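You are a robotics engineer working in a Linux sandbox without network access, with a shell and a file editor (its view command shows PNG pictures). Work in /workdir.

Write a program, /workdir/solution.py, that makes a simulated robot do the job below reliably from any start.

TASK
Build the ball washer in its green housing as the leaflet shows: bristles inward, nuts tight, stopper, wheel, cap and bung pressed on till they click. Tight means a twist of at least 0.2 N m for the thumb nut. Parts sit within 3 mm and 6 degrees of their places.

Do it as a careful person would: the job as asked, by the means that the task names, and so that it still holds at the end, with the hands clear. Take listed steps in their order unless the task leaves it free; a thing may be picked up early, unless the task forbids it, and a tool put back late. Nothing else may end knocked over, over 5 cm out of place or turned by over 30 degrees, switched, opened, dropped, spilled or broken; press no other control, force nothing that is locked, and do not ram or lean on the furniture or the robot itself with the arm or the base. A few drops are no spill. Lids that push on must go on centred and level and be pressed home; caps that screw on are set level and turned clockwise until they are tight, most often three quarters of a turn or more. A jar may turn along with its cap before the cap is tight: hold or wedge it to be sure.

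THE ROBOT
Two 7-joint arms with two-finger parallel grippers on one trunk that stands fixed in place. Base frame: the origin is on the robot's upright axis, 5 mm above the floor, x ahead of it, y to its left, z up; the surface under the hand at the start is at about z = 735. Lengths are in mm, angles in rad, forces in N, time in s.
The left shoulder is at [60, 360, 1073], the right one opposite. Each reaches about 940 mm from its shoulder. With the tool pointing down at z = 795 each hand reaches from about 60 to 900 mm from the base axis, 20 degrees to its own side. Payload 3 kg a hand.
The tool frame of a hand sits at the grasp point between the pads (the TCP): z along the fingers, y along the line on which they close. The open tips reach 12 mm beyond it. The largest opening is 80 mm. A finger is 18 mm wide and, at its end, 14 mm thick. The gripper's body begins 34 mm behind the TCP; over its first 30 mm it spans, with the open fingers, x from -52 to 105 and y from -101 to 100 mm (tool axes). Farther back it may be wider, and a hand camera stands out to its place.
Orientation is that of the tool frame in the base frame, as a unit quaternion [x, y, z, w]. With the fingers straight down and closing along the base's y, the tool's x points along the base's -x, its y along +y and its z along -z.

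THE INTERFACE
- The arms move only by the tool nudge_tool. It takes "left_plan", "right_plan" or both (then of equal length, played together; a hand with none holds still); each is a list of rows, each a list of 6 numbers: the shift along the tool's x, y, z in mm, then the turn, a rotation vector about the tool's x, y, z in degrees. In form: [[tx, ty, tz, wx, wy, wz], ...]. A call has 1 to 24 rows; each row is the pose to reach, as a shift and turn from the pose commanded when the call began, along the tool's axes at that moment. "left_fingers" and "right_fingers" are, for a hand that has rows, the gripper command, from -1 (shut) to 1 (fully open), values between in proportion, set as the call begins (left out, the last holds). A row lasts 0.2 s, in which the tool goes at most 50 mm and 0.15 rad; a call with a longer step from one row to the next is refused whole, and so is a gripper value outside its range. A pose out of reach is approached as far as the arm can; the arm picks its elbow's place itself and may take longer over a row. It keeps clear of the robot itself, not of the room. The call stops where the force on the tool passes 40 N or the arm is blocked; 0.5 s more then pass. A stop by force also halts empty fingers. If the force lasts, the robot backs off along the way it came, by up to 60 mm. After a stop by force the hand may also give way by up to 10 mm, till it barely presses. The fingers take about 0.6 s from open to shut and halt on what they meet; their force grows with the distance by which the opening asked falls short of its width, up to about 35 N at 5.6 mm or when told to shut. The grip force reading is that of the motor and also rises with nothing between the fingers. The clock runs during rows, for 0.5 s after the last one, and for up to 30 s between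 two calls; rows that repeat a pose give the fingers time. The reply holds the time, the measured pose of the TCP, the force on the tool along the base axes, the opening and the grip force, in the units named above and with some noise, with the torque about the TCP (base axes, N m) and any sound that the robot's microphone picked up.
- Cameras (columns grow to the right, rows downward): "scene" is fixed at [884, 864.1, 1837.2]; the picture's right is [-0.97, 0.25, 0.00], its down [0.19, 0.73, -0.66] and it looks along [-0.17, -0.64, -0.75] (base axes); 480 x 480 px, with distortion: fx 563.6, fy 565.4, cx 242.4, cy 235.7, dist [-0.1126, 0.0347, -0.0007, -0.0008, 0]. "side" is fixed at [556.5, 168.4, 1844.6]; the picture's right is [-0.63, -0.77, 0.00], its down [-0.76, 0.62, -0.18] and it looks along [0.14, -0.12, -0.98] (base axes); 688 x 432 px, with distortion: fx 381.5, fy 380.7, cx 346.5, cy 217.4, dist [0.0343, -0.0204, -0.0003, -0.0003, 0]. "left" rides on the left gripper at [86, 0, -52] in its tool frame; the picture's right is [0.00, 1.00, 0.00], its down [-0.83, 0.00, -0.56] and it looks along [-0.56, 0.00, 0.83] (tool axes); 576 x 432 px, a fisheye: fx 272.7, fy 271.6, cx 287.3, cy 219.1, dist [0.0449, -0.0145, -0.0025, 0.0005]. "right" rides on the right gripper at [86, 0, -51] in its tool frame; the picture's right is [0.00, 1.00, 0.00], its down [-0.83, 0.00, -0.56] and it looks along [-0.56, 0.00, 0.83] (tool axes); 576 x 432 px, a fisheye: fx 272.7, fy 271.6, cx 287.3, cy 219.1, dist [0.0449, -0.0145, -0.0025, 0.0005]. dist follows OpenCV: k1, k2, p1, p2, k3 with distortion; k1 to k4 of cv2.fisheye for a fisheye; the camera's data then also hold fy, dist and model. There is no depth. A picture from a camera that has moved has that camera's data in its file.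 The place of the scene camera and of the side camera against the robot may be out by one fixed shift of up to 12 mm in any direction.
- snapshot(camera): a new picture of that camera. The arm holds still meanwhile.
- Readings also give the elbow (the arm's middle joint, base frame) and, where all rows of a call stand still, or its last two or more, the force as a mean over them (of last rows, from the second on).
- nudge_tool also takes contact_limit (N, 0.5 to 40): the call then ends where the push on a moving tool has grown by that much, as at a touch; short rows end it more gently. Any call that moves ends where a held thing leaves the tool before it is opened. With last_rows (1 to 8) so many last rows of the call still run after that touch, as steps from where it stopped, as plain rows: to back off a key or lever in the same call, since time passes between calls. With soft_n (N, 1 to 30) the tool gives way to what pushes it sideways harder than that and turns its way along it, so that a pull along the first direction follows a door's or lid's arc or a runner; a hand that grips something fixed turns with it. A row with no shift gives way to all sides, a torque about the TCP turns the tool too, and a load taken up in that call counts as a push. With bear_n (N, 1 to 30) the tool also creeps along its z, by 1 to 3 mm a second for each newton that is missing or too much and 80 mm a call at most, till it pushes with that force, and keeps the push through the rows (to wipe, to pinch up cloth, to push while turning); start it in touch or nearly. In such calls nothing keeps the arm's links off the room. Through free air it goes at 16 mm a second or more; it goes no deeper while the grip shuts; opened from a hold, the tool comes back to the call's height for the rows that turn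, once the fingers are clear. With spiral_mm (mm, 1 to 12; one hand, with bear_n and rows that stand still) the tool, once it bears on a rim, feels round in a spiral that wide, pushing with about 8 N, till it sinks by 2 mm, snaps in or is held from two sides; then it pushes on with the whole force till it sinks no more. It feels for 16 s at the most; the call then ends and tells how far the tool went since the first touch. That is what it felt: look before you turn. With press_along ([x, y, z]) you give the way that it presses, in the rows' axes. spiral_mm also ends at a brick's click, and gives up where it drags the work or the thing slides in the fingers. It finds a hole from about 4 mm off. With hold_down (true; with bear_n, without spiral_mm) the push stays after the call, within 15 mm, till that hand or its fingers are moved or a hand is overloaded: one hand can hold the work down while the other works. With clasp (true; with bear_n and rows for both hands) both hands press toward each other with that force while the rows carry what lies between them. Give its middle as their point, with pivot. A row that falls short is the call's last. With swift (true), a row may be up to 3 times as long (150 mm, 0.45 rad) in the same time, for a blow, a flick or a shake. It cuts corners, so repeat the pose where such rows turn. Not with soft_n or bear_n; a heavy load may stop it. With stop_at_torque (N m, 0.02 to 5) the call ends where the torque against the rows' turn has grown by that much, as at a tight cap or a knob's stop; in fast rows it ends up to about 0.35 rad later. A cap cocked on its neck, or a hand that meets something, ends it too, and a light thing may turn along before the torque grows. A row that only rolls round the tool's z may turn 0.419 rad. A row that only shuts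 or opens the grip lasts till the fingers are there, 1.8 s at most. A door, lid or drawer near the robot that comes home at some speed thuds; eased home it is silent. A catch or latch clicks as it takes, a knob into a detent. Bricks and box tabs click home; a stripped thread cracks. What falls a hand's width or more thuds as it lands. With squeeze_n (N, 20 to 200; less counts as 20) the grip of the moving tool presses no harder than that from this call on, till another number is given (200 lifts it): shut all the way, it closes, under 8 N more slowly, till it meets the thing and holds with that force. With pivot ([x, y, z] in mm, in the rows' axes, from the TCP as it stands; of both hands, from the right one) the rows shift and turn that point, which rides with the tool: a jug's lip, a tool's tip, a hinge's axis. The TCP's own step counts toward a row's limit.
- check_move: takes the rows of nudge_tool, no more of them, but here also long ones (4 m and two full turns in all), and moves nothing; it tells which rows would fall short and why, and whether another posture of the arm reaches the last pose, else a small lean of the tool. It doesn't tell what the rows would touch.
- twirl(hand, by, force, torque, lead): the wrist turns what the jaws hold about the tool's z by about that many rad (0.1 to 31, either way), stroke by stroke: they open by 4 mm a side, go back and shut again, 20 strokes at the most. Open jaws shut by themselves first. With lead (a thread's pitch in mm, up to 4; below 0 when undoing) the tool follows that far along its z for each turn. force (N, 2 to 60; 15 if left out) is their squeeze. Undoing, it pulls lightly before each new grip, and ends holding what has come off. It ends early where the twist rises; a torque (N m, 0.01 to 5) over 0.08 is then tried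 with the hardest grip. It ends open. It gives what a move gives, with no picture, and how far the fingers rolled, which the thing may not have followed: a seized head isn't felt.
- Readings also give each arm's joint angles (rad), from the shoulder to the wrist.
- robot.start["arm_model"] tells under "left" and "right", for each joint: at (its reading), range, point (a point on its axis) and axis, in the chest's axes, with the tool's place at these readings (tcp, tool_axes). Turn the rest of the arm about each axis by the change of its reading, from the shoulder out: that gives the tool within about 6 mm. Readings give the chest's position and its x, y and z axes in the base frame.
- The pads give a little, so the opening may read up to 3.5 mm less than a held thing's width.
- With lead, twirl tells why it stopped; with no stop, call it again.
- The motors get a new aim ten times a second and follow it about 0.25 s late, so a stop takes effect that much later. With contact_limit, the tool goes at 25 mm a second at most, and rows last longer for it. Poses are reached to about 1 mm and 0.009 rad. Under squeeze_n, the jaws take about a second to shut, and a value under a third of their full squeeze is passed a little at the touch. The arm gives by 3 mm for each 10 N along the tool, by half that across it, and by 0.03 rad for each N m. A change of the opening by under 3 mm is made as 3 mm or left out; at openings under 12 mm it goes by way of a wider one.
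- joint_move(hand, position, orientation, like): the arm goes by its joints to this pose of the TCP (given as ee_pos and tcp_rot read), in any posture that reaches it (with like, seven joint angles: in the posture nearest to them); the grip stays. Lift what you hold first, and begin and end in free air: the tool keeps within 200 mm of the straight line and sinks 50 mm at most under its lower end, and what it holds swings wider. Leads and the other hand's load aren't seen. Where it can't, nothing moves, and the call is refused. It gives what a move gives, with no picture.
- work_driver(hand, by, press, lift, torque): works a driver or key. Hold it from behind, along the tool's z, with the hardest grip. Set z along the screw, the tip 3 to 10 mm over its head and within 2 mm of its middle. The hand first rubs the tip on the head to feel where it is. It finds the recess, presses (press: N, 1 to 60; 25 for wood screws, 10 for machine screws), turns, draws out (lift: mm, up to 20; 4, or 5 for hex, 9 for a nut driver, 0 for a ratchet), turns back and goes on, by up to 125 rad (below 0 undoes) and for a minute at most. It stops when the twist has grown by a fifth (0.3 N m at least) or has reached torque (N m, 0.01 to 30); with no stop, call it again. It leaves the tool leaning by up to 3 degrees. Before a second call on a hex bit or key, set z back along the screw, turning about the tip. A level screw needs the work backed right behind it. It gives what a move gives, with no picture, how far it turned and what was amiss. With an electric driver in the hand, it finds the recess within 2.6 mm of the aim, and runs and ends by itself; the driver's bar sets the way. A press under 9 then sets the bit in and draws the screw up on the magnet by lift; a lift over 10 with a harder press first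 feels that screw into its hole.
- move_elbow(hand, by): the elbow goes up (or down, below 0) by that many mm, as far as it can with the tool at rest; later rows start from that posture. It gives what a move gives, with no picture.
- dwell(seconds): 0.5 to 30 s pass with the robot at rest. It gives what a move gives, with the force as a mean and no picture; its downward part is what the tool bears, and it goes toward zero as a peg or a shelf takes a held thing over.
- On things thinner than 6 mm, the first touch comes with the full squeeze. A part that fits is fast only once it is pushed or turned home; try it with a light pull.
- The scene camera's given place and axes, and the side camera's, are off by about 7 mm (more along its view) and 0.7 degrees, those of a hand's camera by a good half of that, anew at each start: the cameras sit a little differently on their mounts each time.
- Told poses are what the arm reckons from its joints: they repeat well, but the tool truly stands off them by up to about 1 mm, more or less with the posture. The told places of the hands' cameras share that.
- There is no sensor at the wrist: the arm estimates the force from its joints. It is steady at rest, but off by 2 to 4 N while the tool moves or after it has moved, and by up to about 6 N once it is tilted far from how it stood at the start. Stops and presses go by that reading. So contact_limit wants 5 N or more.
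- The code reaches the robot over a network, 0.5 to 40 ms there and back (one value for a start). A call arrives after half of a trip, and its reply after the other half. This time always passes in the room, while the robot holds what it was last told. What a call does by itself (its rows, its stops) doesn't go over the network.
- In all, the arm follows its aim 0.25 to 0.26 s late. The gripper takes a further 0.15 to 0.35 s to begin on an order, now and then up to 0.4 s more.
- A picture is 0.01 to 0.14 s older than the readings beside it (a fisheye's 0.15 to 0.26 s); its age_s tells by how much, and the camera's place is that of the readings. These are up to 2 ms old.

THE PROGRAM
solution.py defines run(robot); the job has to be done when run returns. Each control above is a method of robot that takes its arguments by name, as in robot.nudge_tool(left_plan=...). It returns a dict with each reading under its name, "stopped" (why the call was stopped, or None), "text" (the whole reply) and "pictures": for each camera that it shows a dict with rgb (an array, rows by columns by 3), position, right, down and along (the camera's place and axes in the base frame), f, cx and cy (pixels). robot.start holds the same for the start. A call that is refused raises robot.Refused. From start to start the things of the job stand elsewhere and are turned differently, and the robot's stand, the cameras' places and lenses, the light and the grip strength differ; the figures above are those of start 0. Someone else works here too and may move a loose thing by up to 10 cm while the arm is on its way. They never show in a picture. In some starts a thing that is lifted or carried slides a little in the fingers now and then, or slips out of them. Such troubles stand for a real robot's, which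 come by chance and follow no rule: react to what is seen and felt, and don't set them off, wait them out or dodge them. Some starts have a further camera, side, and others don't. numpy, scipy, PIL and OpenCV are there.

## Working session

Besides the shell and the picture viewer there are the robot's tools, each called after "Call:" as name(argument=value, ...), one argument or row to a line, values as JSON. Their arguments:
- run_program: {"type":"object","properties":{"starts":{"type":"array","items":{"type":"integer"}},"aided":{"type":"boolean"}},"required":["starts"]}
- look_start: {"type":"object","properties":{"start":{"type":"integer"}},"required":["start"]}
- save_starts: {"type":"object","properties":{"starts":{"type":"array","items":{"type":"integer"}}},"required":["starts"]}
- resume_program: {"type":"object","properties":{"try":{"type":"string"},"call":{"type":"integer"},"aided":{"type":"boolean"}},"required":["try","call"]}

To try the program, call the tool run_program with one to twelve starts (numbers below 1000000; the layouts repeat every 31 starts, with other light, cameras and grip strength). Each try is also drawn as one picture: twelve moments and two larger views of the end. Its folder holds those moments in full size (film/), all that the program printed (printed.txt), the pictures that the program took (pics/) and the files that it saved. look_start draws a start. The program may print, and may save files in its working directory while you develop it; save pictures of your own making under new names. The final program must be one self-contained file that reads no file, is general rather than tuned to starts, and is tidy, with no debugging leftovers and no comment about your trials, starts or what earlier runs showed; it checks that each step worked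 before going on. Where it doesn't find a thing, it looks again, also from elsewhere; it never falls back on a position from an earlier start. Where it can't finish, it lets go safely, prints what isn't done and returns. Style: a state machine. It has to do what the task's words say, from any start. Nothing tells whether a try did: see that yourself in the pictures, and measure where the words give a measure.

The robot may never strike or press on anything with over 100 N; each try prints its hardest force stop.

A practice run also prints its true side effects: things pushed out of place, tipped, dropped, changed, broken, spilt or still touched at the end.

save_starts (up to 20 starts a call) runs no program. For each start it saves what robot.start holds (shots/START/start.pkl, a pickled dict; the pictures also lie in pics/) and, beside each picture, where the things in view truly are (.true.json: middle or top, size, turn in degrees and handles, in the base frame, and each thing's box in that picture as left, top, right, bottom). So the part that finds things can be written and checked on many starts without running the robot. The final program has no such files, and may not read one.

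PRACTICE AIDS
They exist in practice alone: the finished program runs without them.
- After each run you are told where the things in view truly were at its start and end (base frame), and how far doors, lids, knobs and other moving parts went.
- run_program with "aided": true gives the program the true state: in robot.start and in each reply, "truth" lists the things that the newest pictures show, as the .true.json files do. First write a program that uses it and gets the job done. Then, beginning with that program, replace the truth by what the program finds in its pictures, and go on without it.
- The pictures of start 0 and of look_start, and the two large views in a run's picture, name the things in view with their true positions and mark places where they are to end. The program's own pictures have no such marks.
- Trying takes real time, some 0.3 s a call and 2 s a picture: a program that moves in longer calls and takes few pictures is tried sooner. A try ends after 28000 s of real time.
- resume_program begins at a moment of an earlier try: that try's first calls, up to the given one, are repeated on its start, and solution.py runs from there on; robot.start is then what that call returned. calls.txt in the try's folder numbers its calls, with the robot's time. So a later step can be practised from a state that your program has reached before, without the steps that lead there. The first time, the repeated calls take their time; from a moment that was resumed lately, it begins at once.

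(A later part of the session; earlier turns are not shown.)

```bash
cd /workdir && cat src/30_vision.py src/40_arm.py
```

```text
# ----------------------------------------------------------------------------------------------
# Vision: shapes are fitted to the edges in the pictures of the hand cameras
# ----------------------------------------------------------------------------------------------

USUAL_WOOD = (4.8, 0.3, 0.41)


def camera_pose(picture):
    left, _, right = np.linalg.svd(np.array([picture[k] for k in ("right", "down", "along")]).T)
    return pose(picture["position"], left @ right)


def sample(image, pixels):
    """The image's values at pixels of any array shape."""
    flat = np.asarray(pixels, np.float32).reshape(-1, 2)
    count = len(flat)
    flat = np.vstack([flat, np.zeros((1024 - count % 1024, 2), np.float32)]).reshape(-1, 1024, 2)
    values = cv2.remap(image, flat, None, cv2.INTER_LINEAR)
    values = values.reshape(-1, *image.shape[2:])[:count]
    return values.reshape(*np.shape(pixels)[:-1], *image.shape[2:])


class View:
    """A picture, with the poses of its camera and of the tool that carries it."""

    def __init__(self, picture, tool, mount, width):
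        self.tool, self.mount, self.width = tool, mount, width
        self.focal = np.array([picture["f"], picture.get("fy", picture["f"])])
        self.centre = np.array([picture["cx"], picture["cy"]])
        self.lens = np.append(picture.get("dist", []), np.zeros(5))
        self.fisheye = picture.get("model") == "fisheye"
        self.rgb = cv2.GaussianBlur(np.asarray(picture["rgb"], np.float32), (0, 0), 0.7)
        self.size = np.array(self.rgb.shape[1::-1])
        level = cv2.GaussianBlur(self.rgb.mean(axis=2), (0, 0), 5)[..., None] + 35
        dx, dy = (cv2.Scharr(self.rgb, -1, *order) / (32 * level) for order in ((1, 0), (0, 1)))
        self.slopes = np.dstack([(a * b).sum(axis=2) for a, b in ((dx, dx), (dx, dy), (dy, dy))])

    @cached_property
    def hues(self):
        red, green, blue = np.moveaxis(np.log(self.rgb + 8), -1, 0)
        hues = np.dstack([(red + green + blue) / 3, red - green, green - blue])
        wood = cv2.inRange(hues, (3.8, 0.1, 0.24), (9.0, 0.55, 0.8)) > 0
        return hues - (np.median(hues[wood], axis=0) if wood.mean() > 0.03 else np.float32(USUAL_WOOD))

    def mask(self, colour):
        masks = [cv2.inRange(self.hues, np.float32(low), np.float32(high)) for low, high in colour]
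        return cv2.blur(np.float32(np.max(masks, axis=0) / 255), (3, 3))

    @property
    def camera(self):
        return self.tool @ self.mount

    def pixels(self, local):
        """Where points of the camera's own frame lie in the picture."""
        k = self.lens
        x, y, z = np.moveaxis(local, -1, 0)
        if self.fisheye:
            out = np.hypot(x, y) + 1e-9
            angle = np.arctan2(out, z)
            scale = angle * np.polyval([*k[3::-1], 1], angle ** 2) / out
            x, y = x * scale, y * scale
        else:
            depth = np.maximum(z, 0.6 * np.hypot(x, y) + 1e-6)
            x, y = x / depth, y / depth
            square = x * x + y * y
            scale = np.polyval([k[4], k[1], k[0], 1], square) + 2 * (k[2] * y + k[3] * x)
            x, y = x * scale + k[3] * square, y * scale + k[2] * square
        return np.stack([x, y], axis=-1) * self.focal + self.centre

    def project(self, points):
        return self.pixels(apply(inverse(self.camera), points))

    def shows(self, points, others=()):
        """Which points are in the picture, and behind neither the hand nor one of the others."""
        pixels = self.project(points)
        seen = ((pixels > 5) & (pixels < self.size - 6)).all(axis=1)
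        if self.fisheye:
            seen &= norm((pixels - self.centre) / self.focal, axis=1) < IMAGE_CIRCLE
        for shape, frame in [*others, *hand_bodies(self.tool, self.width)]:
            back = inverse(frame)
            seen[seen] = ~shape.hides(apply(back, points[seen]), (back @ self.camera)[:3, 3], 0.4)
        return seen

    def outline(self, shape, frame, others=()):
        """The visible edge points of a shape: in its frame, as pixels, and their normals there."""
        eye = (inverse(frame) @ self.camera)[:3, 3]
        points, tangents = shape.outline(eye)
        seen = ~shape.hides(points, eye)
        if shape is not FINGER_MARKS:
            seen &= self.shows(apply(frame, points), others)
        pixels = self.project(apply(frame, points))
        along = self.project(apply(frame, points + tangents * 0.1)) - pixels
        length = norm(along, axis=1, keepdims=True)
        seen &= length[:, 0] > 0.035 * self.focal[0] / norm(points - eye, axis=1)
        self.seen = seen
        return points[seen], pixels[seen], (along[seen, ::-1] * (1, -1) / length[seen])

    def contrast(self, pixels, normals):
        """How much the picture looks like an edge with that normal, from 0 to 1."""
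        xx, xy, yy = np.moveaxis(sample(self.slopes, pixels), -1, 0)
        u, v = np.moveaxis(normals, -1, 0)
        across = xx * u * u + 2 * xy * u * v + yy * v * v
        strength = np.sqrt(np.maximum(across - 3 * (xx + yy - across), 0))
        return strength / (strength + 0.08)

    def edges_near(self, pixels, normals, reach):
        """The likeliest edge along each normal: its offset and its weight."""
        steps = np.arange(-reach - 1, reach + 1.1, 0.5)
        profile = self.contrast(pixels[:, None] + normals[:, None] * steps[:, None], normals[:, None])
        profile = cv2.GaussianBlur(profile / (1 - profile), (5, 1), 1.0)
        before, here, after = profile[:, :-2], profile[:, 1:-1], profile[:, 2:]
        quality = np.where((here >= before) & (here > after) & (here > 0.2), here / (1 + here), 0)
        best = np.argmax(quality * np.exp(-0.5 * (steps[1:-1] / (0.7 * reach)) ** 2), axis=1)
        before, here, after, quality = (values[np.arange(len(best)), best]
                                        for values in (before, here, after, quality))
        fraction = np.clip((after - before) / (4 * here - 2 * (before + after) + 1e-9), -0.5, 0.5)
        return steps[best + 1] + 0.5 * fraction, quality


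class Match:
    """Edge points of a shape, paired with the edges found near them in one view."""

    def __init__(self, view, shape, frame, others, reach):
        self.view = view
        self.points, pixels, self.normals = view.outline(shape, frame, others)
        self.offsets = self.weights = np.zeros(0)
        if len(pixels):
            self.offsets, self.weights = view.edges_near(pixels, self.normals, reach)
        self.found = pixels + self.normals * self.offsets[:, None]

    def errors(self, frame_in_camera):
        pixels = self.view.pixels(apply(frame_in_camera, self.points))
        return ((pixels - self.found) * self.normals).sum(axis=1)

    def agreeing(self):
        return (self.weights > 0.22) & (np.abs(self.offsets) < 1.1)


def robust_step(errors, weights, state, spread, tolerance):
    """One Gauss-Newton step that discounts errors over the tolerance (pixels) and keeps each
    number of the state within about its spread of zero."""
    now = errors(state)
    slopes = np.array([(errors(state + step) - now) / 1e-3 for step in np.eye(len(state)) * 1e-3]).T
    prior = np.diag(1 / np.square(spread))
    change = np.zeros(len(state))
    for scale in (2, 1.5, 1, 1, 1):
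        trust = weights / (1 + ((now + slopes @ change) / (scale * tolerance)) ** 2) ** 2
        weighted = slopes.T * trust
        change = -np.linalg.solve(weighted @ slopes + prior, weighted @ now + prior @ state)
    return state + change


def refine(sights, spread, reaches):
    """The state at which the shapes lie on their edges, and the matches that it rests on.

    sights(state) lists view, shape, its frame, and the bodies that may hide it."""
    state = np.zeros(len(spread))
    for reach in reaches:
        matches = [Match(*sight, reach) for sight in sights(state)]

        def errors(trial):
            return np.concatenate([match.errors(inverse(view.camera) @ frame)
                                   for match, (view, _, frame, _) in zip(matches, sights(trial))])

        weights = np.concatenate([match.weights for match in matches])
        state = robust_step(errors, weights, state, spread, max(0.7, reach / 3))
    return state


def support(views, shape, frame, others=()):
    """The share of a shape's visible edges that the pictures bear out."""
    agreeing = np.concatenate([Match(view, shape, frame, others, 2).agreeing() for view in views])
    return agreeing.sum() / (len(agreeing) + 10)


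def fit(views, shape, frame, spread, reaches=(4, 3, 2, 2), others=(), about=None):
    """The frame that fits best; it may shift along and turn about the axes of `about`."""
    about = frame if about is None else about
    within = inverse(about) @ frame

    def placed(state):
        return about @ pose(state[:3], turn(state[3:])) @ within

    return placed(refine(lambda state: [(view, shape, placed(state), others) for view in views],
                         np.maximum(spread, 1e-3), reaches))


def lattice(reach, step, heights=(0,)):
    line = np.arange(-np.ceil(reach / step), np.ceil(reach / step) + 1) * step
    return np.stack(np.meshgrid(line, line, heights), axis=-1).reshape(-1, 3)


def edge_scores(view, shape, frame, shifts, others=()):
    """How well a shape lies on edges after each of many small shifts."""
    points, _, normals = view.outline(shape, frame, others)
    if len(points) < 12:
        return np.zeros(len(shifts))
    some = slice(None, None, len(points) // 80 + 1)
    pixels = view.project(apply(frame, points[some]) + shifts[:, None])
    return view.contrast(pixels, normals[some]).mean(axis=1) * len(points) / (len(points) + 10)


def best_shift(views, shape, frames, shifts, others=()):
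    """The best of the frames after the best of the shifts, and its score."""
    scores = np.mean([[edge_scores(view, shape, frame, shifts, others) for frame in frames]
                      for view in views], axis=0)
    which, shift = np.unravel_index(np.argmax(scores), scores.shape)
    return shifted(frames[which], shifts[shift]), scores.max()


def colour_guesses(views, kind, middle, reach, count):
    """The places about a middle at which the views show most of a kind's colour."""
    size = norm(kind.inside[:, :2], axis=1).max()
    places = middle + lattice(reach, 4 if size < 90 else 8)
    yaws = kind.yaws if size > 20 else (0,)
    total, weight = np.zeros((len(yaws), len(places))), np.full(len(places), 0.2)
    for view in views:
        mask, tops = view.mask(kind.colour), places + kind.inside.mean(axis=0)
        shown = view.shows(tops)
        nearness = np.minimum(1, (300 / norm(tops[shown] - view.camera[:3, 3], axis=1)) ** 3)
        weight[shown] += nearness
        for row, yaw in zip(total, yaws):
            for points, worth in ((kind.inside, 1.0), (kind.outside, -0.8)):
                pixels = view.project(places[shown, None] + apply(upright(0, yaw), points))
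                row[shown] += worth * nearness * sample(mask, pixels).mean(axis=1)
    scores, guesses = total.max(axis=0) / weight, []
    while len(guesses) < count and scores.max() > 0.2:
        best = np.argmax(scores)
        guesses.append((upright(places[best], yaws[np.argmax(total[:, best])]), scores[best]))
        scores[norm(places - places[best], axis=1) < 14 + size / 2] = 0
    return guesses


def nearest_views(views, point, count=3):
    showing = [view for view in views if view.shows(point[None])[0]]
    return sorted(showing, key=lambda view: norm(view.camera[:3, 3] - point))[:count]


def pin_down(views, kind, guess, others=(), reach=8.0, turns=(0,)):
    """The frame of an upright thing that stands near a guess, and its support."""
    frames = [guess @ upright(0, angle) for angle in turns]
    frame, _ = best_shift(views, kind.shape, frames, lattice(reach, 1.3), others)
    frame = fit(views, kind.shape, frame, (3, 3, 0.1, 0, 0, 0 if kind.round else 3), others=others)
    return frame, support(views, kind.shape, frame, others)


def find(views, kind, middle, reach, others=(), count=1):
    """The frames of the things of a kind that stand within a reach of a middle, the surest first."""
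    turns = (0,) if kind.round else (-6, -4, -2, 0, 2, 4, 6) if kind is COVER else kind.yaws
    found = []
    for guess, colour in colour_guesses(views, kind, middle, reach, count + 3):
        near = nearest_views(views, apply(guess, kind.inside.mean(axis=0)))
        frame, share = pin_down(near, kind, guess, others, turns=turns)
        found.append((share + 0.5 * colour, share, frame))
    found.sort(key=lambda entry: -entry[0])
    find.last = found
    frames = []
    for score, share, frame in found:
        if share > 0.4 and score > 0.7 and all(norm((frame - other)[:3, 3]) > 20 for other in frames):
            frames.append(frame)
    return frames[:count]


def finger_sights(views):
    return [(view, FINGER_MARKS, view.tool @ frame, ())
            for view in views for frame in finger_frames(view.width)]


def calibrate(views, guess):
    """The camera's true mount and the housing's frame, from views of it and of the own fingers."""
    shifts = lattice(13, 1.0, np.arange(-13, 13.1))
    scores = sum(edge_scores(view, shape, frame, -shifts @ view.tool[:3, :3].T)
                 for view, shape, frame, _ in finger_sights(views[:3]))
    mount = shifted(views[0].mount, shifts[np.argmax(scores)])

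    def sights(state):
        for view in views:
            view.mount = moved(mount, state[6:], np.zeros(3))
        frame = moved(rough, state[:6], rough[:3, 3])
        return [(view, HOUSING, frame, ()) for view in views] + finger_sights(views)

    rough = guess
    sights(np.zeros(12))
    rough, _ = best_shift(views, RIM, [guess], lattice(40, 2.5, np.arange(-40, 41, 4)))
    rough, _ = best_shift(views, HOUSING, [upright(rough[:3, 3], yaw) for yaw in BODY.yaws],
                          lattice(1.5, 1.5))
    housing = sights(refine(sights, (9, 9, 9, 0.01, 0.01, 3, 2, 2, 2, 0.8, 0.8, 0.8),
                            (7, 6, 5, 4, 3, 2, 2)))[0][2]
    return views[0].mount, housing


# ----------------------------------------------------------------------------------------------
# The arms
# ----------------------------------------------------------------------------------------------

SHOULDER = np.array([60.0, -360.0, 1073.0])     # the right one
UPPER_ARM, FOREARM, FOREARM_CRANK = 326.6, 392.8, 12.1
WRIST_OFFSET, HAND_LENGTH = 88.0, 207.0
FINGERS_DOWN = np.diag([1.0, -1.0, -1.0])
WRIST_SKIN = np.array([(along, aside, -58 if along < 20 else -35) for along in range(-160, 41, 12)
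                       for aside in range(-96, 97, 12)], float)
MOST_ROWS = 24


class Trouble(Exception):
    """A step has not worked."""


def attitude(facing, lean):
    """Tool axes with the camera's side toward a heading and the fingers leaning that way."""
    return turn(UP * facing) @ turn((0, -lean, 0)) @ FINGERS_DOWN


class Arm:
    def __init__(self, robot, name):
        self.robot, self.name = robot, name
        self.sense = 1 if name == "right" else -1
        self.shoulder = SHOULDER * (1, self.sense, 1)
        self.read(robot.start)
        camera = camera_pose(robot.snapshot(camera=name)["pictures"][name])
        tool = pose(self.tool[:3, 3], camera[:3, :3] @ CAMERA_AXES.T)
        self.mount = self.told_mount = inverse(tool) @ camera
        self.rest = pose((430, -470 * self.sense, 1040), attitude(180, 0))

    def read(self, reply):
        own = {key.partition("_")[2]: value for key, value in reply.items()
               if key.startswith(self.name + "_")}
        self.tool = pose(own["ee_pos"], Rotation.from_quat(own["tcp_rot"]).as_matrix())
        self.width = own["width"]
        self.force = np.array(own.get("mean force", own["contact_force"]))
        self.moment = np.array(own["moment"])
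        self.elbow = np.array(own["elbow"])
        self.stopped = reply["stopped"]
        self.text = reply["text"]
        self.news = [line[:90] for line in self.text.split("\n") if not line.startswith(("left", "right", "chest", "clock"))]  #dev

    def look(self):
        picture = self.robot.snapshot(camera=self.name)["pictures"][self.name]
        return View(picture, camera_pose(picture) @ inverse(self.told_mount), self.mount, self.width)

    def bearing(self, point):
        return heading(point - self.shoulder)

    def posture(self, tools):
        """Wrist, forearm and wrist hinge for a stack of tool poses, with the elbow up."""
        along = tools[:, :3, 2]
        forearm = flange = tools[:, :3, 3] - HAND_LENGTH * along - self.shoulder
        aside = unit(np.cross(UP, flange))
        for _ in range(4):
            hinge = np.cross(unit(forearm), along)
            hinge = hinge * np.sign(dot(hinge, aside))[:, None] + 0.15 * aside
            wrist = flange - WRIST_OFFSET * unit(np.cross(along, hinge))
            stretch = norm(wrist, axis=1, keepdims=True)
            dip = np.radians(FOREARM_CRANK) + np.arccos(np.minimum(
                1, (FOREARM ** 2 + stretch ** 2 - UPPER_ARM ** 2) / (2 * FOREARM * stretch)))
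            forearm = np.cos(dip) * unit(wrist) + np.sin(dip) * unit(np.cross(aside, wrist))
        return wrist + self.shoulder, forearm, unit(hinge)

    def strain(self, tools):
        """How awkward each of a stack of tool poses is; infinite where it is out of reach."""
        wrist, forearm, hinge = self.posture(tools)
        across, closing, along = np.moveaxis(tools[:, :3, :3], -1, 0)
        out = np.cross(along, hinge)
        stretch = norm(wrist - self.shoulder, axis=1)
        roll = np.degrees(np.arctan2(dot(closing, out), -dot(across, out)))
        roll = np.abs(wrap(self.sense * roll + 45))
        bend = np.degrees(np.arctan2(dot(forearm, out), dot(forearm, along)))
        skew = np.degrees(np.abs(dot(along, unit(np.cross(UP, wrist - self.shoulder)))))
        strain = (0.002 * roll + 0.03 * skew + 0.06 * np.maximum(0, stretch - 695)
                  + 0.05 * np.maximum(0, roll - 135) + 0.04 * np.maximum(0, 10 - bend))
        return np.where((stretch < 715) & (roll < 165) & (bend > -24) & (skew < 25), strain, np.inf)

    def skin(self, tool):
        """Points on the hand, without its fingers, and under the wrist and forearm."""
        wrist, forearm, hinge = self.posture(tool[None])
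        return np.vstack([apply(tool, HAND_SKIN),
                          wrist + WRIST_SKIN @ np.vstack([forearm, hinge, UP])])

    def lean_and_facing(self, tool):
        """The lean as a rotation vector, and the facing within the wrist's range."""
        lean = swing(-UP, tool[:3, 2])
        middle = self.bearing(tool[:3, 3]) - 135 * self.sense
        return np.append(lean, middle + wrap(heading(turn(-lean) @ tool[:3, 0]) - middle))

    def way(self, start, end, stride=42.0):
        """The poses, one a row, from one pose to another."""
        first, last = self.lean_and_facing(start), self.lean_and_facing(end)
        shift, change = end[:3, 3] - start[:3, 3], last - first
        count = int(max(norm(shift) / stride, norm(change) / 7.5)) + 1
        poses = []
        for share in np.arange(1, count + 1) / count:
            *lean, facing = first + change * share
            poses.append(pose(start[:3, 3] + shift * share, turn(lean) @ attitude(facing, 0)))
        return poses

    def follow(self, poses, opening=None, start=None, **options):
        """Runs through the poses, one a row; tells whether it came to the end."""
        if opening is not None:
            options[self.name + "_fingers"] = float(np.clip(opening / 40 - 1, -1, 1))
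        start = self.tool if start is None else start
        for first in range(0, len(poses), MOST_ROWS):
            steps = [inverse(start) @ target for target in poses[first:first + MOST_ROWS]]
            rows = [np.append(step[:3, 3], turn_vector(step)).tolist() for step in steps]
            self.read(self.robot.nudge_tool(**{self.name + "_plan": rows}, **options))
            if self.stopped:
                return False
            start = start @ steps[-1]
        return True

    def move(self, *targets, stride=42.0, rest=1, **options):
        poses = [self.tool]
        for target in targets:
            poses += self.way(poses[-1], target, stride)
        return self.follow(poses[1:] + poses[-1:] * rest, **options)

    def settle(self, target, **options):
        """Moves through free air, and makes up for what the arm falls short."""
        for _ in range(3):
            if not self.move(target, rest=2, **options):
                raise Trouble(f"the {self.name} hand met something")
            miss = inverse(target) @ self.tool
            if norm(miss[:3, 3]) < 0.25 and norm(turn_vector(miss)) < 0.2:
                break

    def set_fingers(self, opening, **options):
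        self.follow([self.tool], opening, **options)

    def push(self, force, rows=10, **options):
        """Presses straight down with a force."""
        self.follow([self.tool] * rows, bear_n=force, press_along=(-self.tool[2, :3]).tolist(), **options)

    def lift_elbow(self):
        """Brings the elbow back up where it has swung out to one side."""
        line = unit(self.posture(self.tool[None])[0][0] - self.shoulder)
        out = np.cross(np.cross(line, self.elbow - self.shoulder), line)
        highest = norm(out) * norm(line[:2])
        if out[2] < 0.92 * highest:
            self.read(self.robot.move_elbow(hand=self.name, by=float(highest - out[2])))

    def aimed(self, point, distance, facing, lean):
        """The tool's pose with the camera looking at a point."""
        camera = pose(0, attitude(facing, lean)) @ self.mount
        return pose(point - apply(camera, UP * distance), attitude(facing, lean))

    def over(self, point, distance):
        """A pose in reach from which the camera looks down on a point."""
        bearing, far = self.bearing(point), norm((point - self.shoulder)[:2])
        return self.aimed(point - polar(max(0, far - 880), bearing), distance,
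                          bearing - 10 * self.sense, np.interp(far, (500, 750), (8, 26)))
```

```bash
cd /workdir && cat src/50_plan.py src/60_bench.py src/70_machine.py dev/recorder.py
```

```text
# ----------------------------------------------------------------------------------------------
# Planning: which arm takes a part, and how
# ----------------------------------------------------------------------------------------------

LEANS = (-15, -8, 0, 8, 15, 20, 25, 30, 35, 40, 44, 48)
FACINGS = np.arange(0, 360, 7.5)


class Relief:
    """A map of how high things stand on the table, each widened by a margin."""
    CORNER, CELLS, SCALE = np.array([250.0, -850.0]), (3400, 2000), 2.0

    def __init__(self, bodies, table, margin):
        self.table = table
        self.tenths = np.zeros(self.CELLS, np.uint16)
        patches = []
        for shape, frame in bodies:
            if tilt_of(frame) > 10:
                points = apply(frame, shape.edges[:, :3])
                patches += [(point[2] + radius, [point], radius + 2, False)
                            for point, radius in zip(points, shape.edges[:, 6])]
                continue
            for x, y, radius, bore, _, top in shape.tubes:
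                middle = (radius + bore) / 2 if bore > 20 else 0
                patches.append((frame[2, 3] + top, apply(frame, spots(middle, 0, 60) + (x, y, 0)),
                                radius - middle, False))
            for corners, top in shape.plans:
                patches.append((frame[2, 3] + top, apply(frame, np.pad(corners, ((0, 0), (0, 1)))), 0, True))
        for top, line, girth, filled in sorted(patches, key=lambda patch: patch[0]):
            cells = np.int32((np.array(line)[:, :2] - self.CORNER) * self.SCALE * 16)
            value = max(0.0, 10 * (top - table))
            thickness = max(1, int(2 * (girth + margin) * self.SCALE))
            cv2.polylines(self.tenths, [cells], True, value, thickness, shift=4)
            if filled:
                cv2.fillConvexPoly(self.tenths, cells, value, shift=4)

    def room(self, points):
        """How far the points could sink."""
        column, row = np.int32((points[:, :2] - self.CORNER) * self.SCALE + 0.5).T
        heights = self.tenths[row.clip(0, self.CELLS[0] - 1), column.clip(0, self.CELLS[1] - 1)]
        return (points[:, 2] - heights / 10).min() - self.table


class Site:
    """The room that a hand has round one part."""

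    def __init__(self, bodies, own, table):
        self.for_fingers = Relief(bodies, table, 0.0)
        self.for_hand = Relief(bodies + own, table, 4.0)
        self.for_ease = Relief(bodies + own, table, 12.0)

    def lack(self, arm, tool, opening):
        """How much higher the hand has to stay, and how much higher it would like to."""
        fingers = np.vstack([apply(tool @ frame, FINGER_SKIN) for frame in finger_frames(opening)])
        skin = arm.skin(tool)
        return (max(0.0, 0.8 - self.for_fingers.room(fingers), 3 - self.for_hand.room(skin)),
                max(0.0, 8 - self.for_ease.room(skin)))

    def costs(self, arm, tools, opening, drop=0.0, rise=100.0):
        """How bad each of a stack of tool poses is; infinite where it can't be taken."""
        higher = tools.copy()
        higher[:, 2, 3] += rise
        costs = np.maximum(arm.strain(tools), arm.strain(higher))
        for index in np.flatnonzero(np.isfinite(costs)):
            must, wish = self.lack(arm, tools[index], opening)
            costs[index] += np.inf if must > drop else 0.1 * must + 0.1 * np.clip(wish - must, 0, 10)
        return costs


def grasp_pose(frame, grip, facing, lean):
    """The tool's pose with its pads on an upright part."""
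    axes = attitude(facing, lean)
    height = grip.lowest + PAD_HALF * (abs(axes[2, 0]) + abs(axes[2, 2]))
    return pose(frame[:3, 3] + UP * height + axes @ (0, grip.aside, -PAD_MIDDLE), axes)


@dataclass
class Plan:
    cost: float
    arm: Arm = None
    grip: Grip = None
    lean: float = 0.0
    pick_facing: float = 0.0
    place_facing: float = 0.0


def ratings(arms, kind, frame, site, drop=0.0):
    """For each arm, grip and lean, the facings at a part's frame and what each costs."""
    table = {}
    for (number, grip), lean in itertools.product(enumerate(kind.grips), LEANS):
        if abs(lean) <= grip.most_lean:
            facings = np.add(grip.facings or FACINGS, yaw_of(frame))
            tools = np.array([grasp_pose(frame, grip, facing, lean) for facing in facings])
            for arm in arms:
                table[arm, number, lean] = facings, site.costs(arm, tools, grip.opening, drop)
    return table


def best_plan(kind, picks, places):
    """The cheapest way to carry a part between two rated frames in one grip."""
    best = Plan(np.inf)
    for (arm, number, lean), (pick_facings, pick_costs) in picks.items():
        place_facings, place_costs = places[arm, number, lean]
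        if kind.round:
            pick, place = np.argmin(pick_costs), np.argmin(place_costs)
        else:
            pick = place = np.argmin(pick_costs + place_costs)
        cost = pick_costs[pick] + place_costs[place] + 0.05 * abs(lean)
        if cost < best.cost:
            best = Plan(cost, arm, kind.grips[number], lean, pick_facings[pick], place_facings[place])
    return best



def stroke_plan(table):
    """The arm, lean and facings (clockwise) of the best stroke that turns a rated nut."""
    options = []
    for (arm, _, lean), (facings, costs) in table.items():
        for first, count in itertools.product(range(len(facings)), range(4, 22)):
            which = np.arange(first, first - count, -1)
            options.append((costs[which].max() + 0.05 * abs(lean) + 25 / count, arm, lean, facings[which]))
    return min(options, key=lambda option: option[0])

# ----------------------------------------------------------------------------------------------
# What is known of the things on the table
# ----------------------------------------------------------------------------------------------

TRAY_HOLES = {BUSH: (0, -47), GROOVE_BRUSH: (50, -40), POST: (50, 35)}      # from the cap
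RACK_PITCH = 47.0


@dataclass(eq=False)
class Part:
    kind: Kind
    frame: np.ndarray
    seat: np.ndarray = None         # set once it is built in
    turns: float = 0.0              # how far a nut has been screwed on
    tight: bool = False


class Bench:
    def __init__(self, housing):
        self.housing = housing
        self.table = housing[2, 3]
        self.fixtures = {HOUSING: housing}
        self.parts = []

    def bodies(self, without=None):
        return [*self.fixtures.items(),
                *((part.kind.shape, part.frame) for part in self.parts if part is not without)]

    def around(self, frame, without=None):
        """The bodies that may hide something at a frame."""
        return [(shape, place) for shape, place in self.bodies(without)
                if shape is not LEAFLET.shape and norm((place - frame)[:2, 3]) < 210]

    def site(self, part, frame):
        return Site(self.bodies(part), [(part.kind.shape, frame)], self.table)

    def all_of(self, kind):
        return [part for part in self.parts if part.kind is kind]

    def missing(self):
        return [kind for kind, seats in STEPS if len(self.all_of(kind)) < len(seats)]

    def take_stock(self, views):
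        """Finds the leaflet, the holders and the parts."""
        for frame, _ in colour_guesses(views, LEAFLET, apply(self.housing, (260, 0, 0)), 200, 1):
            self.fixtures[LEAFLET.shape] = frame
        holders = [(Shape().tube(900, 0, 18, edges=""), self.housing)]
        for kind, seats in STEPS:
            if kind in self.missing() and kind not in TRAY_HOLES:
                frames = find(views, kind, self.housing[:3, 3] + UP * kind.stands, 580,
                              holders if kind.stands else (), len(seats))
                self.parts = [part for part in self.parts if part.kind is not kind]
                self.parts += [Part(kind, frame) for frame in frames]
        self.find_rack(views)
        self.find_tray(views)

    def find_rack(self, views):
        brushes = self.all_of(STIFF_BRUSH) + self.all_of(SOFT_BRUSH)
        if len(brushes) == 6:
            feet = np.array(sorted((part.frame[:3, 3] for part in brushes), key=lambda foot: foot[1]))
            yaw = heading(feet[-1] - feet[0]) - 90
            self.fixtures[RACK] = upright((*feet.mean(axis=0)[:2], self.table), yaw)
            for part in brushes:
                part.frame = upright(part.frame[:3, 3], yaw)

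    def find_tray(self, views):
        for cap, bung in zip(self.all_of(CAP), self.all_of(BUNG)):
            tray = upright((*cap.frame[:2, 3], self.table), heading((bung.frame - cap.frame)[:3, 3]) - 90)
            self.fixtures[TRAY] = tray
            for kind in set(TRAY_HOLES) & set(self.missing()):
                guess = tray @ pose((*TRAY_HOLES[kind], kind.stands))
                frame, share = pin_down(nearest_views(views, guess[:3, 3]), kind, guess, [(TRAY, tray)])
                if share > 0.35:
                    self.parts.append(Part(kind, frame))


# ----------------------------------------------------------------------------------------------
# The state machine
# ----------------------------------------------------------------------------------------------

RUN_DOWN = 5.3
WORK_AREA = np.array([740.0, 0.0, 735.0])


class State(Enum):
    SURVEY = auto()
    CHOOSE = auto()
    APPROACH = auto()
    GRASP = auto()
    CARRY = auto()
    INSERT = auto()
    PRESS = auto()
    SCREW = auto()
    TIGHTEN = auto()
    RELEASE = auto()
    VERIFY = auto()
    FINISH = auto()
    DONE = auto()


class Assembly:
    def __init__(self, robot):
        self.robot = robot
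        self.arms = [Arm(robot, "right"), Arm(robot, "left")]
        self.bench = self.part = self.seat = self.plan = self.held = self.goal = None

    def run(self):
        state = State.SURVEY
        while state is not State.DONE:
            state = getattr(self, state.name.lower())()

    @property
    def arm(self):
        return self.plan.arm

    @property
    def kind(self):
        return self.part.kind

    def travel(self, arm, target, opening=None):
        """Up, across and down, with the other arm out of the way."""
        for other in self.arms:
            if other is not arm and target is not arm.rest and norm((other.tool - other.rest)[:3, 3]) > 20:
                self.travel(other, other.rest)
        level = max(arm.tool[2, 3], target[2, 3])
        ends = [raised(tool, level - tool[2, 3]) for tool in (arm.tool, target)]
        carrying = self.held is not None and arm is self.arm
        if self.bench:
            relief = Relief(self.bench.bodies(self.part if carrying else None), self.bench.table, 12)
            below = box_skin((-9, 9), (-55, 55), (0, TIP), 12)
            if carrying:
                below = np.vstack([below, apply(self.held, self.kind.shape.edges[:, :3])])
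            room = min(relief.room(np.vstack([arm.skin(tool), apply(tool, below)]))
                       for tool in arm.way(*ends, stride=20))
            ends = [raised(tool, max(0.0, 15 - room)) for tool in ends]
        if not arm.move(ends[0], *ends, ends[1], stride=30 if carrying else 42, opening=opening):
            raise Trouble(f"the {arm.name} arm was stopped on its way")
        arm.lift_elbow()
        arm.settle(target, stride=25)

    def survey(self):
        arm = self.arms[0]
        self.travel(arm, arm.aimed(WORK_AREA, 380, 185, -5))
        guess = colour_guesses([arm.look()], BODY, WORK_AREA, 320, 1)[0][0]
        middle, views, frames = guess[:3, 3], [], []
        for arm in self.arms:
            bearing, close = arm.bearing(middle), []
            nearer = middle - polar(max(0, norm((middle - arm.shoulder)[:2]) - 780), bearing)
            for tool in (arm.aimed(nearer, 270, bearing + 180, 0),
                         arm.aimed(nearer, 270, bearing - 90 * arm.sense, 10), arm.over(middle, 275)):
                self.travel(arm, tool)
                close.append(arm.look())
            arm.mount, guess = calibrate(close, guess)
            note("housing", guess[:3, 3], yaw_of(guess), support(close, HOUSING, guess))  #dev
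            frames.append(guess)
            views.append(close[-1])
            places = [middle + (x, y * arm.sense, 0) for x, y in ((-110, -190), (50, -250), (20, -400))]
            for tool in [*(arm.over(place, 285) for place in places),
                         arm.aimed(middle + (-90, -290 * arm.sense, 0), 305, 180, 0)]:
                self.travel(arm, tool)
                views.append(arm.look())
        self.bench = Bench(upright(np.mean(frames, axis=0)[:3, 3], yaw_of(np.mean(frames, axis=0))))
        self.bench.take_stock(views)
        note("missing", [k.name for k in self.bench.missing()])  #dev
        return State.CHOOSE

    def rate(self, part, frame, drop=0.0):
        return ratings(self.arms, part.kind, frame, self.bench.site(part, frame), drop)

    def choose(self):
        keep(self)  #dev
        for kind, seats in STEPS:
            parts = self.bench.all_of(kind)
            free = [seat for seat in seats if all(part.seat is not seat for part in parts)]
            if free:
                break
            if kind is NUT and not all(nut.tight for nut in parts):
                self.part = min(parts, key=lambda nut: (nut.tight, nut.turns >= RUN_DOWN))
                return State.SCREW if self.part.turns < RUN_DOWN else State.TIGHTEN
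        else:
            return State.FINISH
        loose = [part for part in parts if part.seat is None]
        picks = [self.rate(part, part.frame) for part in loose]
        places = [self.rate(loose[0], self.bench.housing @ seat, kind.drop) for seat in free]
        plans = [[best_plan(kind, pick, place) for pick in picks] for place in places]
        order = min(itertools.permutations(range(len(loose))),
                    key=lambda order: sum(min(row[which].cost, 30) for row, which in zip(plans, order)))
        self.part, self.seat, self.plan = loose[order[0]], free[0], plans[0][order[0]]
        note("==", kind.name, self.seat[:2, 3], self.arm.name, self.plan.lean, self.plan.pick_facing, self.plan.place_facing, self.plan.grip.width, self.plan.cost)  #dev
        return State.APPROACH

    def pick_pose(self):
        plan = self.plan
        facing = plan.pick_facing
        if plan.grip.facings:
            facing += wrap(4 * (yaw_of(self.part.frame) - facing)) / 4
        return grasp_pose(self.part.frame, plan.grip, facing, plan.lean)

    def approach(self):
        part, grip = self.part, self.plan.grip
        clear = self.kind.shape.height - grip.lowest + 12
        others, views = self.bench.around(part.frame, part), []
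        self.travel(self.arm, raised(self.pick_pose(), clear + 60), opening=80)
        for height in (clear + 60, clear):
            self.arm.settle(raised(self.pick_pose(), height), stride=20)
            views.append(self.arm.look())
            frame, share = pin_down(views[-1:], self.kind, part.frame, others, 5)
            note("seen", (frame - part.frame)[:3, 3], yaw_of(frame) - yaw_of(part.frame), share)  #dev
            if share < 0.35:
                self.travel(self.arm, self.arm.over(part.frame[:3, 3], 260))
                frames = find([self.arm.look()], self.kind, part.frame[:3, 3], 130, others, 3)
                part.frame = [frame for frame in frames if all(
                    norm((frame - other.frame)[:3, 3]) > 15 for other in self.bench.parts if other is not part)][0]
                return State.CHOOSE
            part.frame = frame
        return State.GRASP

    def grasp(self):
        arm, grip, tool = self.arm, self.plan.grip, self.pick_pose()
        arm.set_fingers(grip.opening)
        arm.settle(raised(tool, self.kind.shape.height - grip.lowest + 4))
        arm.settle(tool, stride=4, contact_limit=8)
        self.held = self.taken = inverse(arm.tool) @ self.part.frame
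        arm.set_fingers(0)
        note("width", arm.width, grip.width, arm.force)  #dev
        arm.move(raised(tool, 25), stride=6)
        self.see_held(arm.look())
        return State.CARRY

    def see_held(self, view):
        frame = fit([view], self.kind.shape, view.tool @ self.taken, (0.3, 0.5, 0.15, 0.7, 2, 0.7), (8, 6, 4, 3, 2, 2),
                    about=view.tool)
        held = inverse(view.tool) @ frame
        change = held @ inverse(self.taken)  #dev
        note("held", change[:3, 3], turn_vector(change), support([view], self.kind.shape, frame), view.width)  #dev
        self.held = held

    def place_pose(self, height):
        """The tool's pose with the held part upright, that high over its goal."""
        axes = attitude(self.plan.place_facing, self.plan.lean)
        axes = turn(swing(axes @ self.held[:3, 2], UP)) @ axes
        if not self.kind.round:
            axes = turn(UP * (yaw_of(self.goal) - heading(axes @ self.held[:3, 0]))) @ axes
        return pose(self.goal[:3, 3] + UP * height - axes @ self.held[:3, 3], axes)

    def carry(self):
        self.goal = self.bench.housing @ self.seat
        self.travel(self.arm, self.place_pose(self.kind.entry + 25))
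        for height in (8, 3):
            view = self.arm.look()
            self.see_held(view)
            others = self.bench.around(self.goal, self.part)[1:] + [(self.kind.shape, view.tool @ self.held)]
            housing = fit([view], HOUSING, self.bench.housing, (1, 1, 0.3, 0.03, 0.03, 0.1), others=others)
            note("goal", (housing @ self.seat - self.goal)[:3, 3], support([view], HOUSING, housing, others))  #dev
            self.goal = housing @ self.seat
            self.arm.settle(self.place_pose(self.kind.entry + height), stride=10)
        return State.INSERT

    def height(self):
        return (self.arm.tool @ self.held - self.goal)[2, 3]

    def insert(self):
        arm = self.arm
        drop, _ = self.bench.site(self.part, self.goal).lack(arm, self.place_pose(0), self.plan.grip.opening)
        arm.move(self.place_pose(drop if drop else -6), stride=2.5, contact_limit=7)
        note("insert", drop, self.height(), arm.force, arm.news)  #dev
        if self.height() > drop + 3:
            arm.look()  #dev
            arm.push(10, spiral_mm=4)
            note("spiral", self.height(), arm.force, arm.news)  #dev
        if self.kind.clicks:
            arm.push(30)
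            note("press", self.height(), arm.force, arm.news)  #dev
        arm.look()  #dev
        return State.RELEASE

    def release(self):
        arm = self.arm
        self.part.frame = arm.tool @ self.held
        arm.move(raised(arm.tool, max(0, arm.force[2] - 2) / 1.9))
        arm.set_fingers(self.plan.grip.opening)
        self.held = None
        arm.move(raised(arm.tool, 45), stride=8, rest=2)
        return State.VERIFY

    def verify(self):
        view = self.arm.look()
        others = self.bench.around(self.goal, self.part)
        frame, _ = best_shift([view], self.kind.shape, [self.goal], lattice(1, 1, np.arange(-8, 20)), others)
        frame = fit([view], self.kind.shape, frame, (2, 2, 3, 1, 1, 0 if self.kind.round else 2), others=others)
        note("verify", (inverse(self.goal) @ frame)[:3, 3], tilt_of(frame), support([view], self.kind.shape, frame, others))  #dev
        self.part.frame, self.part.seat = self.bench.housing @ self.seat, self.seat
        if sum(p.seat is not None for p in self.bench.parts) >= LAST: return State.FINISH  #dev
        return State.CHOOSE

    def reach_for_nut(self, nut):
        """Brings open fingers round a nut; gives the arm and the poses of a stroke."""
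        cost, arm, lean, facings = stroke_plan(self.rate(nut, nut.frame))
        note("stroke", arm.name, lean, facings[0], facings[-1], cost)  #dev
        first = grasp_pose(nut.frame, NUT.grips[0], facings[0], lean)
        self.travel(arm, raised(first, 30), opening=NUT.grips[0].opening)
        arm.settle(first, stride=4, contact_limit=10)
        return arm, first, (facings[0] - facings[-1]) % 360

    def stroke(self, arm, first, angle, step=7.5, push=0.0, **options):
        """Turns the nut clockwise and comes back open; tells whether it came to the end."""
        def poses(start, end, step):
            angles = np.linspace(start, end, int(abs(end - start) / step - 1e-6) + 2)[1:]
            return [moved(first, np.append((0, 0, 0), -UP * angle), self.part.frame[:3, 3]) for angle in angles]

        if norm((arm.tool - first)[:3, 3]) > 1.2 or norm(turn_vector(inverse(first) @ arm.tool)) > 1:
            note("resettle", (arm.tool - first)[:3, 3])  #dev
            arm.settle(first)
        arm.set_fingers(0)
        forth = [raised(tool, -push) for tool in poses(0, angle, step)]
        ended = arm.follow(forth, start=first, **options)
        note("turn", ended, arm.width, arm.force, truth_of(NUT, arm.tool))  #dev
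        last = forth[-1] if ended else arm.tool
        angle = (yaw_of(first) - yaw_of(last) + 90) % 360 - 90
        self.part.turns += angle / 360
        arm.set_fingers(NUT.grips[0].opening)
        if not arm.follow(poses(angle, 0, 7.5) + [first], start=last):
            raise Trouble("the fingers caught beside a nut")
        return ended

    def screw(self):
        arm, first, angle = self.reach_for_nut(self.part)
        while self.part.turns < RUN_DOWN:
            self.stroke(arm, first, min(angle, 360 * (RUN_DOWN - self.part.turns) + 5), push=1.5 if self.part.turns < 1 else 0.2)
        arm.move(raised(arm.tool, 30), stride=8)
        arm.look()  #dev
        return State.CHOOSE

    def tighten(self):
        arm, first, angle = self.reach_for_nut(self.part)
        for _ in range(int(np.ceil(600 / angle))):
            self.stroke(arm, first, angle, step=5)
        stops = [not self.stroke(arm, first, min(angle, 48), step=2, stop_at_torque=0.22) for _ in range(8)]
        for _ in range(3):
            self.stroke(arm, first, min(angle, 48), step=1)
        self.part.tight = sum(stops) >= 3
        arm.move(raised(arm.tool, 30), stride=8)
        arm.look()  #dev
        return State.CHOOSE

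    def finish(self):
        for arm in self.arms:
            self.travel(arm, arm.rest)
        return State.DONE


def run(robot):
    Assembly(robot).run()


# ---- development recorder (not part of the final program) ----
import pickle as _pickle, traceback as _tb, time as _time
class _Rec:
    def __init__(s, r):
        s._r = r; s.start = r.start; s.Refused = r.Refused; s.log = [("start", {}, s._strip(r.start))]
    def _strip(s, rep):
        rep = dict(rep)
        rep["pictures"] = {k: {a: b for a, b in p.items() if a != "rgb"} for k, p in (rep.get("pictures") or {}).items()}
        return rep
    def __getattr__(s, name):
        def call(**kw):
            try: rep = getattr(s._r, name)(**kw)
            except s.Refused as e:
                s.log.append((name, kw, {"refused": str(e)})); raise
            s.log.append((name, kw, s._strip(rep))); return rep
        return call
_run = run
_states = []
def note(*a):
    import sys
    A = sys._getframe(1).f_locals.get("self")
    if isinstance(A, Assembly) and A.part:
        _states.append(dict(call=len(_rec.log) - 1, tag=a[0], kind=A.kind.name, frame=A.part.frame, held=A.held, goal=A.goal, tool=A.arm.tool))
    print(f"[{len(_rec.log)-1}]", *[np.round(x, 1 if np.ndim(x) else 2).tolist() if isinstance(x, (np.ndarray, float, np.floating)) else x for x in a], file=open("notes.txt", "a"), flush=True)
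def truth_of(kind, frame):
    T = [t for t in _rec.log[-1][2].get("truth", []) if kind.name in t["name"]]
    if not T: return None
    t = min(T, key=lambda t: norm(t["centre"] - frame[:3, 3]))
    return t["foot_top_z"][0], t["yaw"], [c.get("tilt") for c in _rec.log[-1][2]["truth"] if "cover" in c["name"]]
_kept = []
def _named(cls): return {k: v for k, v in globals().items() if isinstance(v, cls)}
def keep(A):
    shapes = {id(v): k for k, v in _named(Shape).items()}; shapes[id(LEAFLET.shape)] = "LEAFLET.shape"
    kinds = {id(v): k for k, v in _named(Kind).items()}
    _kept.append(dict(call=len(_rec.log) - 1 + (RESUME['call'] + 1 if 'RESUME' in globals() else 0), done=sum((p.seat is not None) + p.tight for p in A.bench.parts), mounts={a.name: a.mount.tolist() for a in A.arms},
        fixtures={shapes[id(k)]: v.tolist() for k, v in A.bench.fixtures.items()},
        parts=[(kinds[id(p.kind)], p.frame.tolist(), None if p.seat is None else [s is p.seat for s in dict(STEPS)[p.kind]].index(True), p.turns, p.tight) for p in A.bench.parts]))
def _resumed(A):
    for a in A.arms: a.mount = np.array(RESUME["mounts"][a.name])
    A.bench = Bench(np.array(RESUME["fixtures"]["HOUSING"]))
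    A.bench.fixtures = {eval(k): np.array(v) for k, v in RESUME["fixtures"].items()}
    for k, f, n, *more in RESUME["parts"]:
        seat = None if n is None else dict(STEPS)[eval(k)][n]
        A.bench.parts.append(Part(eval(k), np.array(f) if n is None else A.bench.housing @ seat, seat, *more))
    return State.CHOOSE
def run(robot):
    global _rec
    _rec = _Rec(robot); t = _time.process_time()
    if "RESUME" in globals():
        _rec.start = robot.dwell(seconds=0.5); _rec.log[0] = ("start", {}, _rec._strip(_rec.start)); Assembly.survey = _resumed
    try: _run(_rec)
    except Exception: print(_tb.format_exc())
    finally:
        _pickle.dump(_rec.log, open("rec.pkl", "wb")); _pickle.dump(_kept, open("kept.pkl", "wb")); _pickle.dump(_states, open("states.pkl", "wb"))
        print("cpu", round(_time.process_time() - t), "calls", len(_rec.log))
```

```bash
cd /workdir && tail -12 runs/024_start2/notes.txt; cat runs/024_start2/printed.txt | tail -20; cat dev/pv.py dev/calls.py dev/ctx.py; python dev/calls.py 024 895 925
```

```text
[876] width 13.9 13.6 [-0.4, 0.6, -0.1]
[878] held [-0.2, -0.5, -0.1] [0.5, 4.5, 0.2] 0.6 13.9
[884] held [-0.3, -0.4, -0.1] [0.2, 4.2, 0.1] 0.58 13.9
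[884] goal [0.9, 0.1, -0.1] 0.8
[888] held [-0.3, -0.4, -0.2] [0.2, 4.2, 0.1] 0.66 13.9
[888] goal [-0.0, -0.4, -0.0] 0.67
[892] insert 0.0 31.19 [-1.2, 0.1, -2.3] ['stopped in row 5 (right hand): the force on the tool changed by as much as was asked; the ']
[894] spiral 6.11 [-1.8, -0.3, 3.9] ['the right tool went since the first touch: [3.3, -1.9, -25.1]', 'stopped in row 10 (right hand): it sank and bears again, or is held from two sides; the co']
[899] verify [0.2, 0.2, 2.3] 0.06 0.86
[899] == bung [-101.8, 92.0] left -15 142.5 121.97 15.6 1.28
[910] seen [3.0, -3.2, 0.0] -0.0 0.58
[914] seen [4.4, -2.3, 0.0] -0.0 0.71
Traceback (most recent call last):
  File "solution.py", line 1412, in run
    try: _run(_rec)
         ~~~~^^^^^^
  File "solution.py", line 1355, in run
    Assembly(robot).run()
    ~~~~~~~~~~~~~~~~~~~^^
  File "solution.py", line 1112, in run
    state = getattr(self, state.name.lower())()
  File "solution.py", line 1224, in grasp
    arm.settle(tool, stride=4, contact_limit=8)
    ~~~~~~~~~~^^^^^^^^^^^^^^^^^^^^^^^^^^^^^^^^^
  File "solution.py", line 848, in settle
    raise Trouble(f"the {self.name} hand met something")
<run_path>.Trouble: the left hand met something

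cpu 19 calls 920
# pv.py run scale cols call... : pictures of a run by call number (turned upright), -c crop
import sys
from rec import *
a=sys.argv[1:];crop=None
if a[0]=='-c': crop=list(map(int,a[1].split(',')));a=a[2:]
L=load_rec(a[0]);sc=float(a[1]);T=[]
idx=[]
for t in a[3:]:
    if '-' in t: x,y=map(int,t.split('-'));idx+=[i for i in range(x,min(y+1,len(L))) if L[i][0]=='snapshot']
    else: idx.append(max(i for i in range(int(t)+1) if L[i][0]=='snapshot'))
for i in idx:
    im=np.asarray(Image.open(list(L[i][2]['pictures'].values())[0]['file']).convert('RGB'))[::-1,::-1]
    if crop: im=im[crop[1]:crop[3],crop[0]:crop[2]]
    im=gam(cv2.resize(im,None,fx=sc,fy=sc,interpolation=cv2.INTER_AREA if sc<1 else cv2.INTER_CUBIC),0.8)
    cv2.putText(im,str(i),(2,14),0,0.5,(0,255,255),1);T.append(im)
show(tile(T,min(int(a[2]),len(T))))
# calls.py run from to [-j]
import sys
from rec import *
L=load_rec(sys.argv[1])
for i in range(int(sys.argv[2]),min(len(L),int(sys.argv[3])+1)):
    n,kw,r=L[i]
    if n=='snapshot': print(i,'snap',kw['camera']);continue
    if 'refused' in r: print(i,n,r);continue
    h=kw.get('hand') or ('left' if 'left_plan' in kw else 'right')
    o={k:(round(v,2) if isinstance(v,float) else v) for k,v in kw.items() if not k.endswith('_plan') and k!='hand'}
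    if h+'_ee_pos' not in r: print(i,n,r['text'][:200]);continue
    rows=kw.get(h+'_plan',[[0]*6])
    extra={k:v for k,v in r.items() if not k.startswith(('left','right','chest')) and k not in('clock','text','pictures','truth') and v}
    print(i,n[:5],h[0],len(rows),np.round(rows[-1],1).tolist(),o or '',r[h+'_ee_pos'],'F',r[h+'_contact_force'],'w',r[h+'_width'],np.degrees(r[h+'_joint angles']).round().astype(int).tolist() if '-j' in sys.argv else '',r[h+'_moment'] if '-m' in sys.argv else '',extra or '')
# replay a run offline with its own solution.py up to a call; gives the Assembly object and calibrated views
import sys,os,pickle,io,contextlib
from rec import *
def mounts_of(run):
    run=rundir(run);f=run+'/cal.pkl'
    if os.path.exists(run+'/kept.pkl'):
        k=pickle.load(open(run+'/kept.pkl','rb'))[0]
        return {h:np.array(m) for h,m in k['mounts'].items()},np.array(k['fixtures']['HOUSING']),[(p[0],np.array(p[1])) for p in k['parts']]
    if not os.path.exists(f):
        src=open(run+'/solution.py').read().split('# ---- development recorder')[0]
        import types;m=types.ModuleType('old');sys.modules['old']=m;g=m.__dict__;exec(src,g);g['note']=lambda *a:None
        A=g['Assembly'](Replay(run))
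        try: A.survey()
        except End as e: print(e)
        pickle.dump(({a.name:a.mount for a in A.arms},A.bench.housing,[(p.kind.name,p.frame) for p in A.bench.parts]),open(f,'wb'))
    return pickle.load(open(f,'rb'))
def cviews(run,only=None,cal=None):
    M,H,P=mounts_of(cal or run);V=rec_views(run,only)
    for v in V: v.mount=M[v.hand]
    return {v.call:v for v in V},H,P
def replay(run,stop,hook=None,patch=None):
    """runs the try's own program offline up to a call; hook(A,args) is called at each note"""
    run=rundir(run);src=open(run+'/solution.py').read().split('# ---- development recorder')[0]
    import types;m=types.ModuleType('old');sys.modules['old']=m;g=m.__dict__;exec(src,g)
    R=Replay(run,stop);A=g['Assembly'](R);g['note']=lambda *a:hook(A,R.i,a) if hook else None
    try: A.run()
    except End as e: pass
    except Exception as e: print('ended',repr(e))
    return A
def states(run):
    run=rundir(run);f=run+'/states.pkl'
    if not os.path.exists(f):
        S=[]
        replay(run,10**9,lambda A,i,a:S.append(dict(call=i,tag=a[0],kind=A.part and A.kind.name,frame=A.part and A.part.frame,held=A.held,goal=A.goal)))
        pickle.dump(S,open(f,'wb'))
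    return pickle.load(open(f,'rb'))
def multi_fit(make,par,inst,free,reaches,ps=3):
    """inst: list of dict(views,frame,spread,about,others)"""
    x=np.zeros(len(free)+6*len(inst));spread=np.r_[[ps]*len(free),np.concatenate([np.maximum(i['spread'],1e-3) for i in inst])];cache={}
    def unpack(x):
        key=tuple(x[:len(free)]);p=dict(par)
        for k,d in zip(free,key): p[k]+=d
        if key not in cache: cache[key]=make(**p)
        F=[]
        for j,i in enumerate(inst):
            s=x[len(free)+6*j:][:6];ab=i.get('about',i['frame']);F.append(ab@pose(s[:3],turn(s[3:]))@inverse(ab)@i['frame'])
        return cache[key],F,p
    for reach in reaches:
        s,F,p=unpack(x);M=[];base=s
        for j,i in enumerate(inst):
            for v in i['views']: m=Match(v,s,F[j],i.get('others',()),reach);M.append((j,m,v.seen))
        def err(x):
            s,F,_=unpack(x);E=[]
            if len(s.edges)!=len(base.edges): s=base
            for j,m,seen in M:
                c=m.view.camera;m.points=s.outline((inverse(F[j])@c)[:3,3])[0][seen];E.append(m.errors(inverse(c)@F[j]))
            return np.concatenate(E)
        x=robust_step(err,np.concatenate([m.weights for _,m,_ in M]),x,spread,max(0.7,reach/3))
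    s,F,p=unpack(x)
    print('support',[round(float(m.agreeing().mean()),2) for _,m,_ in M],'med',np.round(np.median(np.abs(err(x))),2))
    print({k:round(float(p[k]),2) for k in free})
    return s,F,p,x[len(free):].reshape(-1,6)Traceback (most recent call last):
  File "/workdir/dev/calls.py", line 4, in <module>
    L=load_rec(sys.argv[1])
  File "/workdir/dev/rec.py", line 7, in load_rec
    run=rundir(run)
  File "/workdir/dev/rec.py", line 5, in rundir
    return r if os.path.isdir(r) else sorted(glob.glob(f'/workdir/runs/*{r}'))[-1]
                                      ~~~~~~~~~~~~~~~~~~~~~~~~~~~~~~~~~~~~~~~~^^^^
IndexError: list index out of range
```

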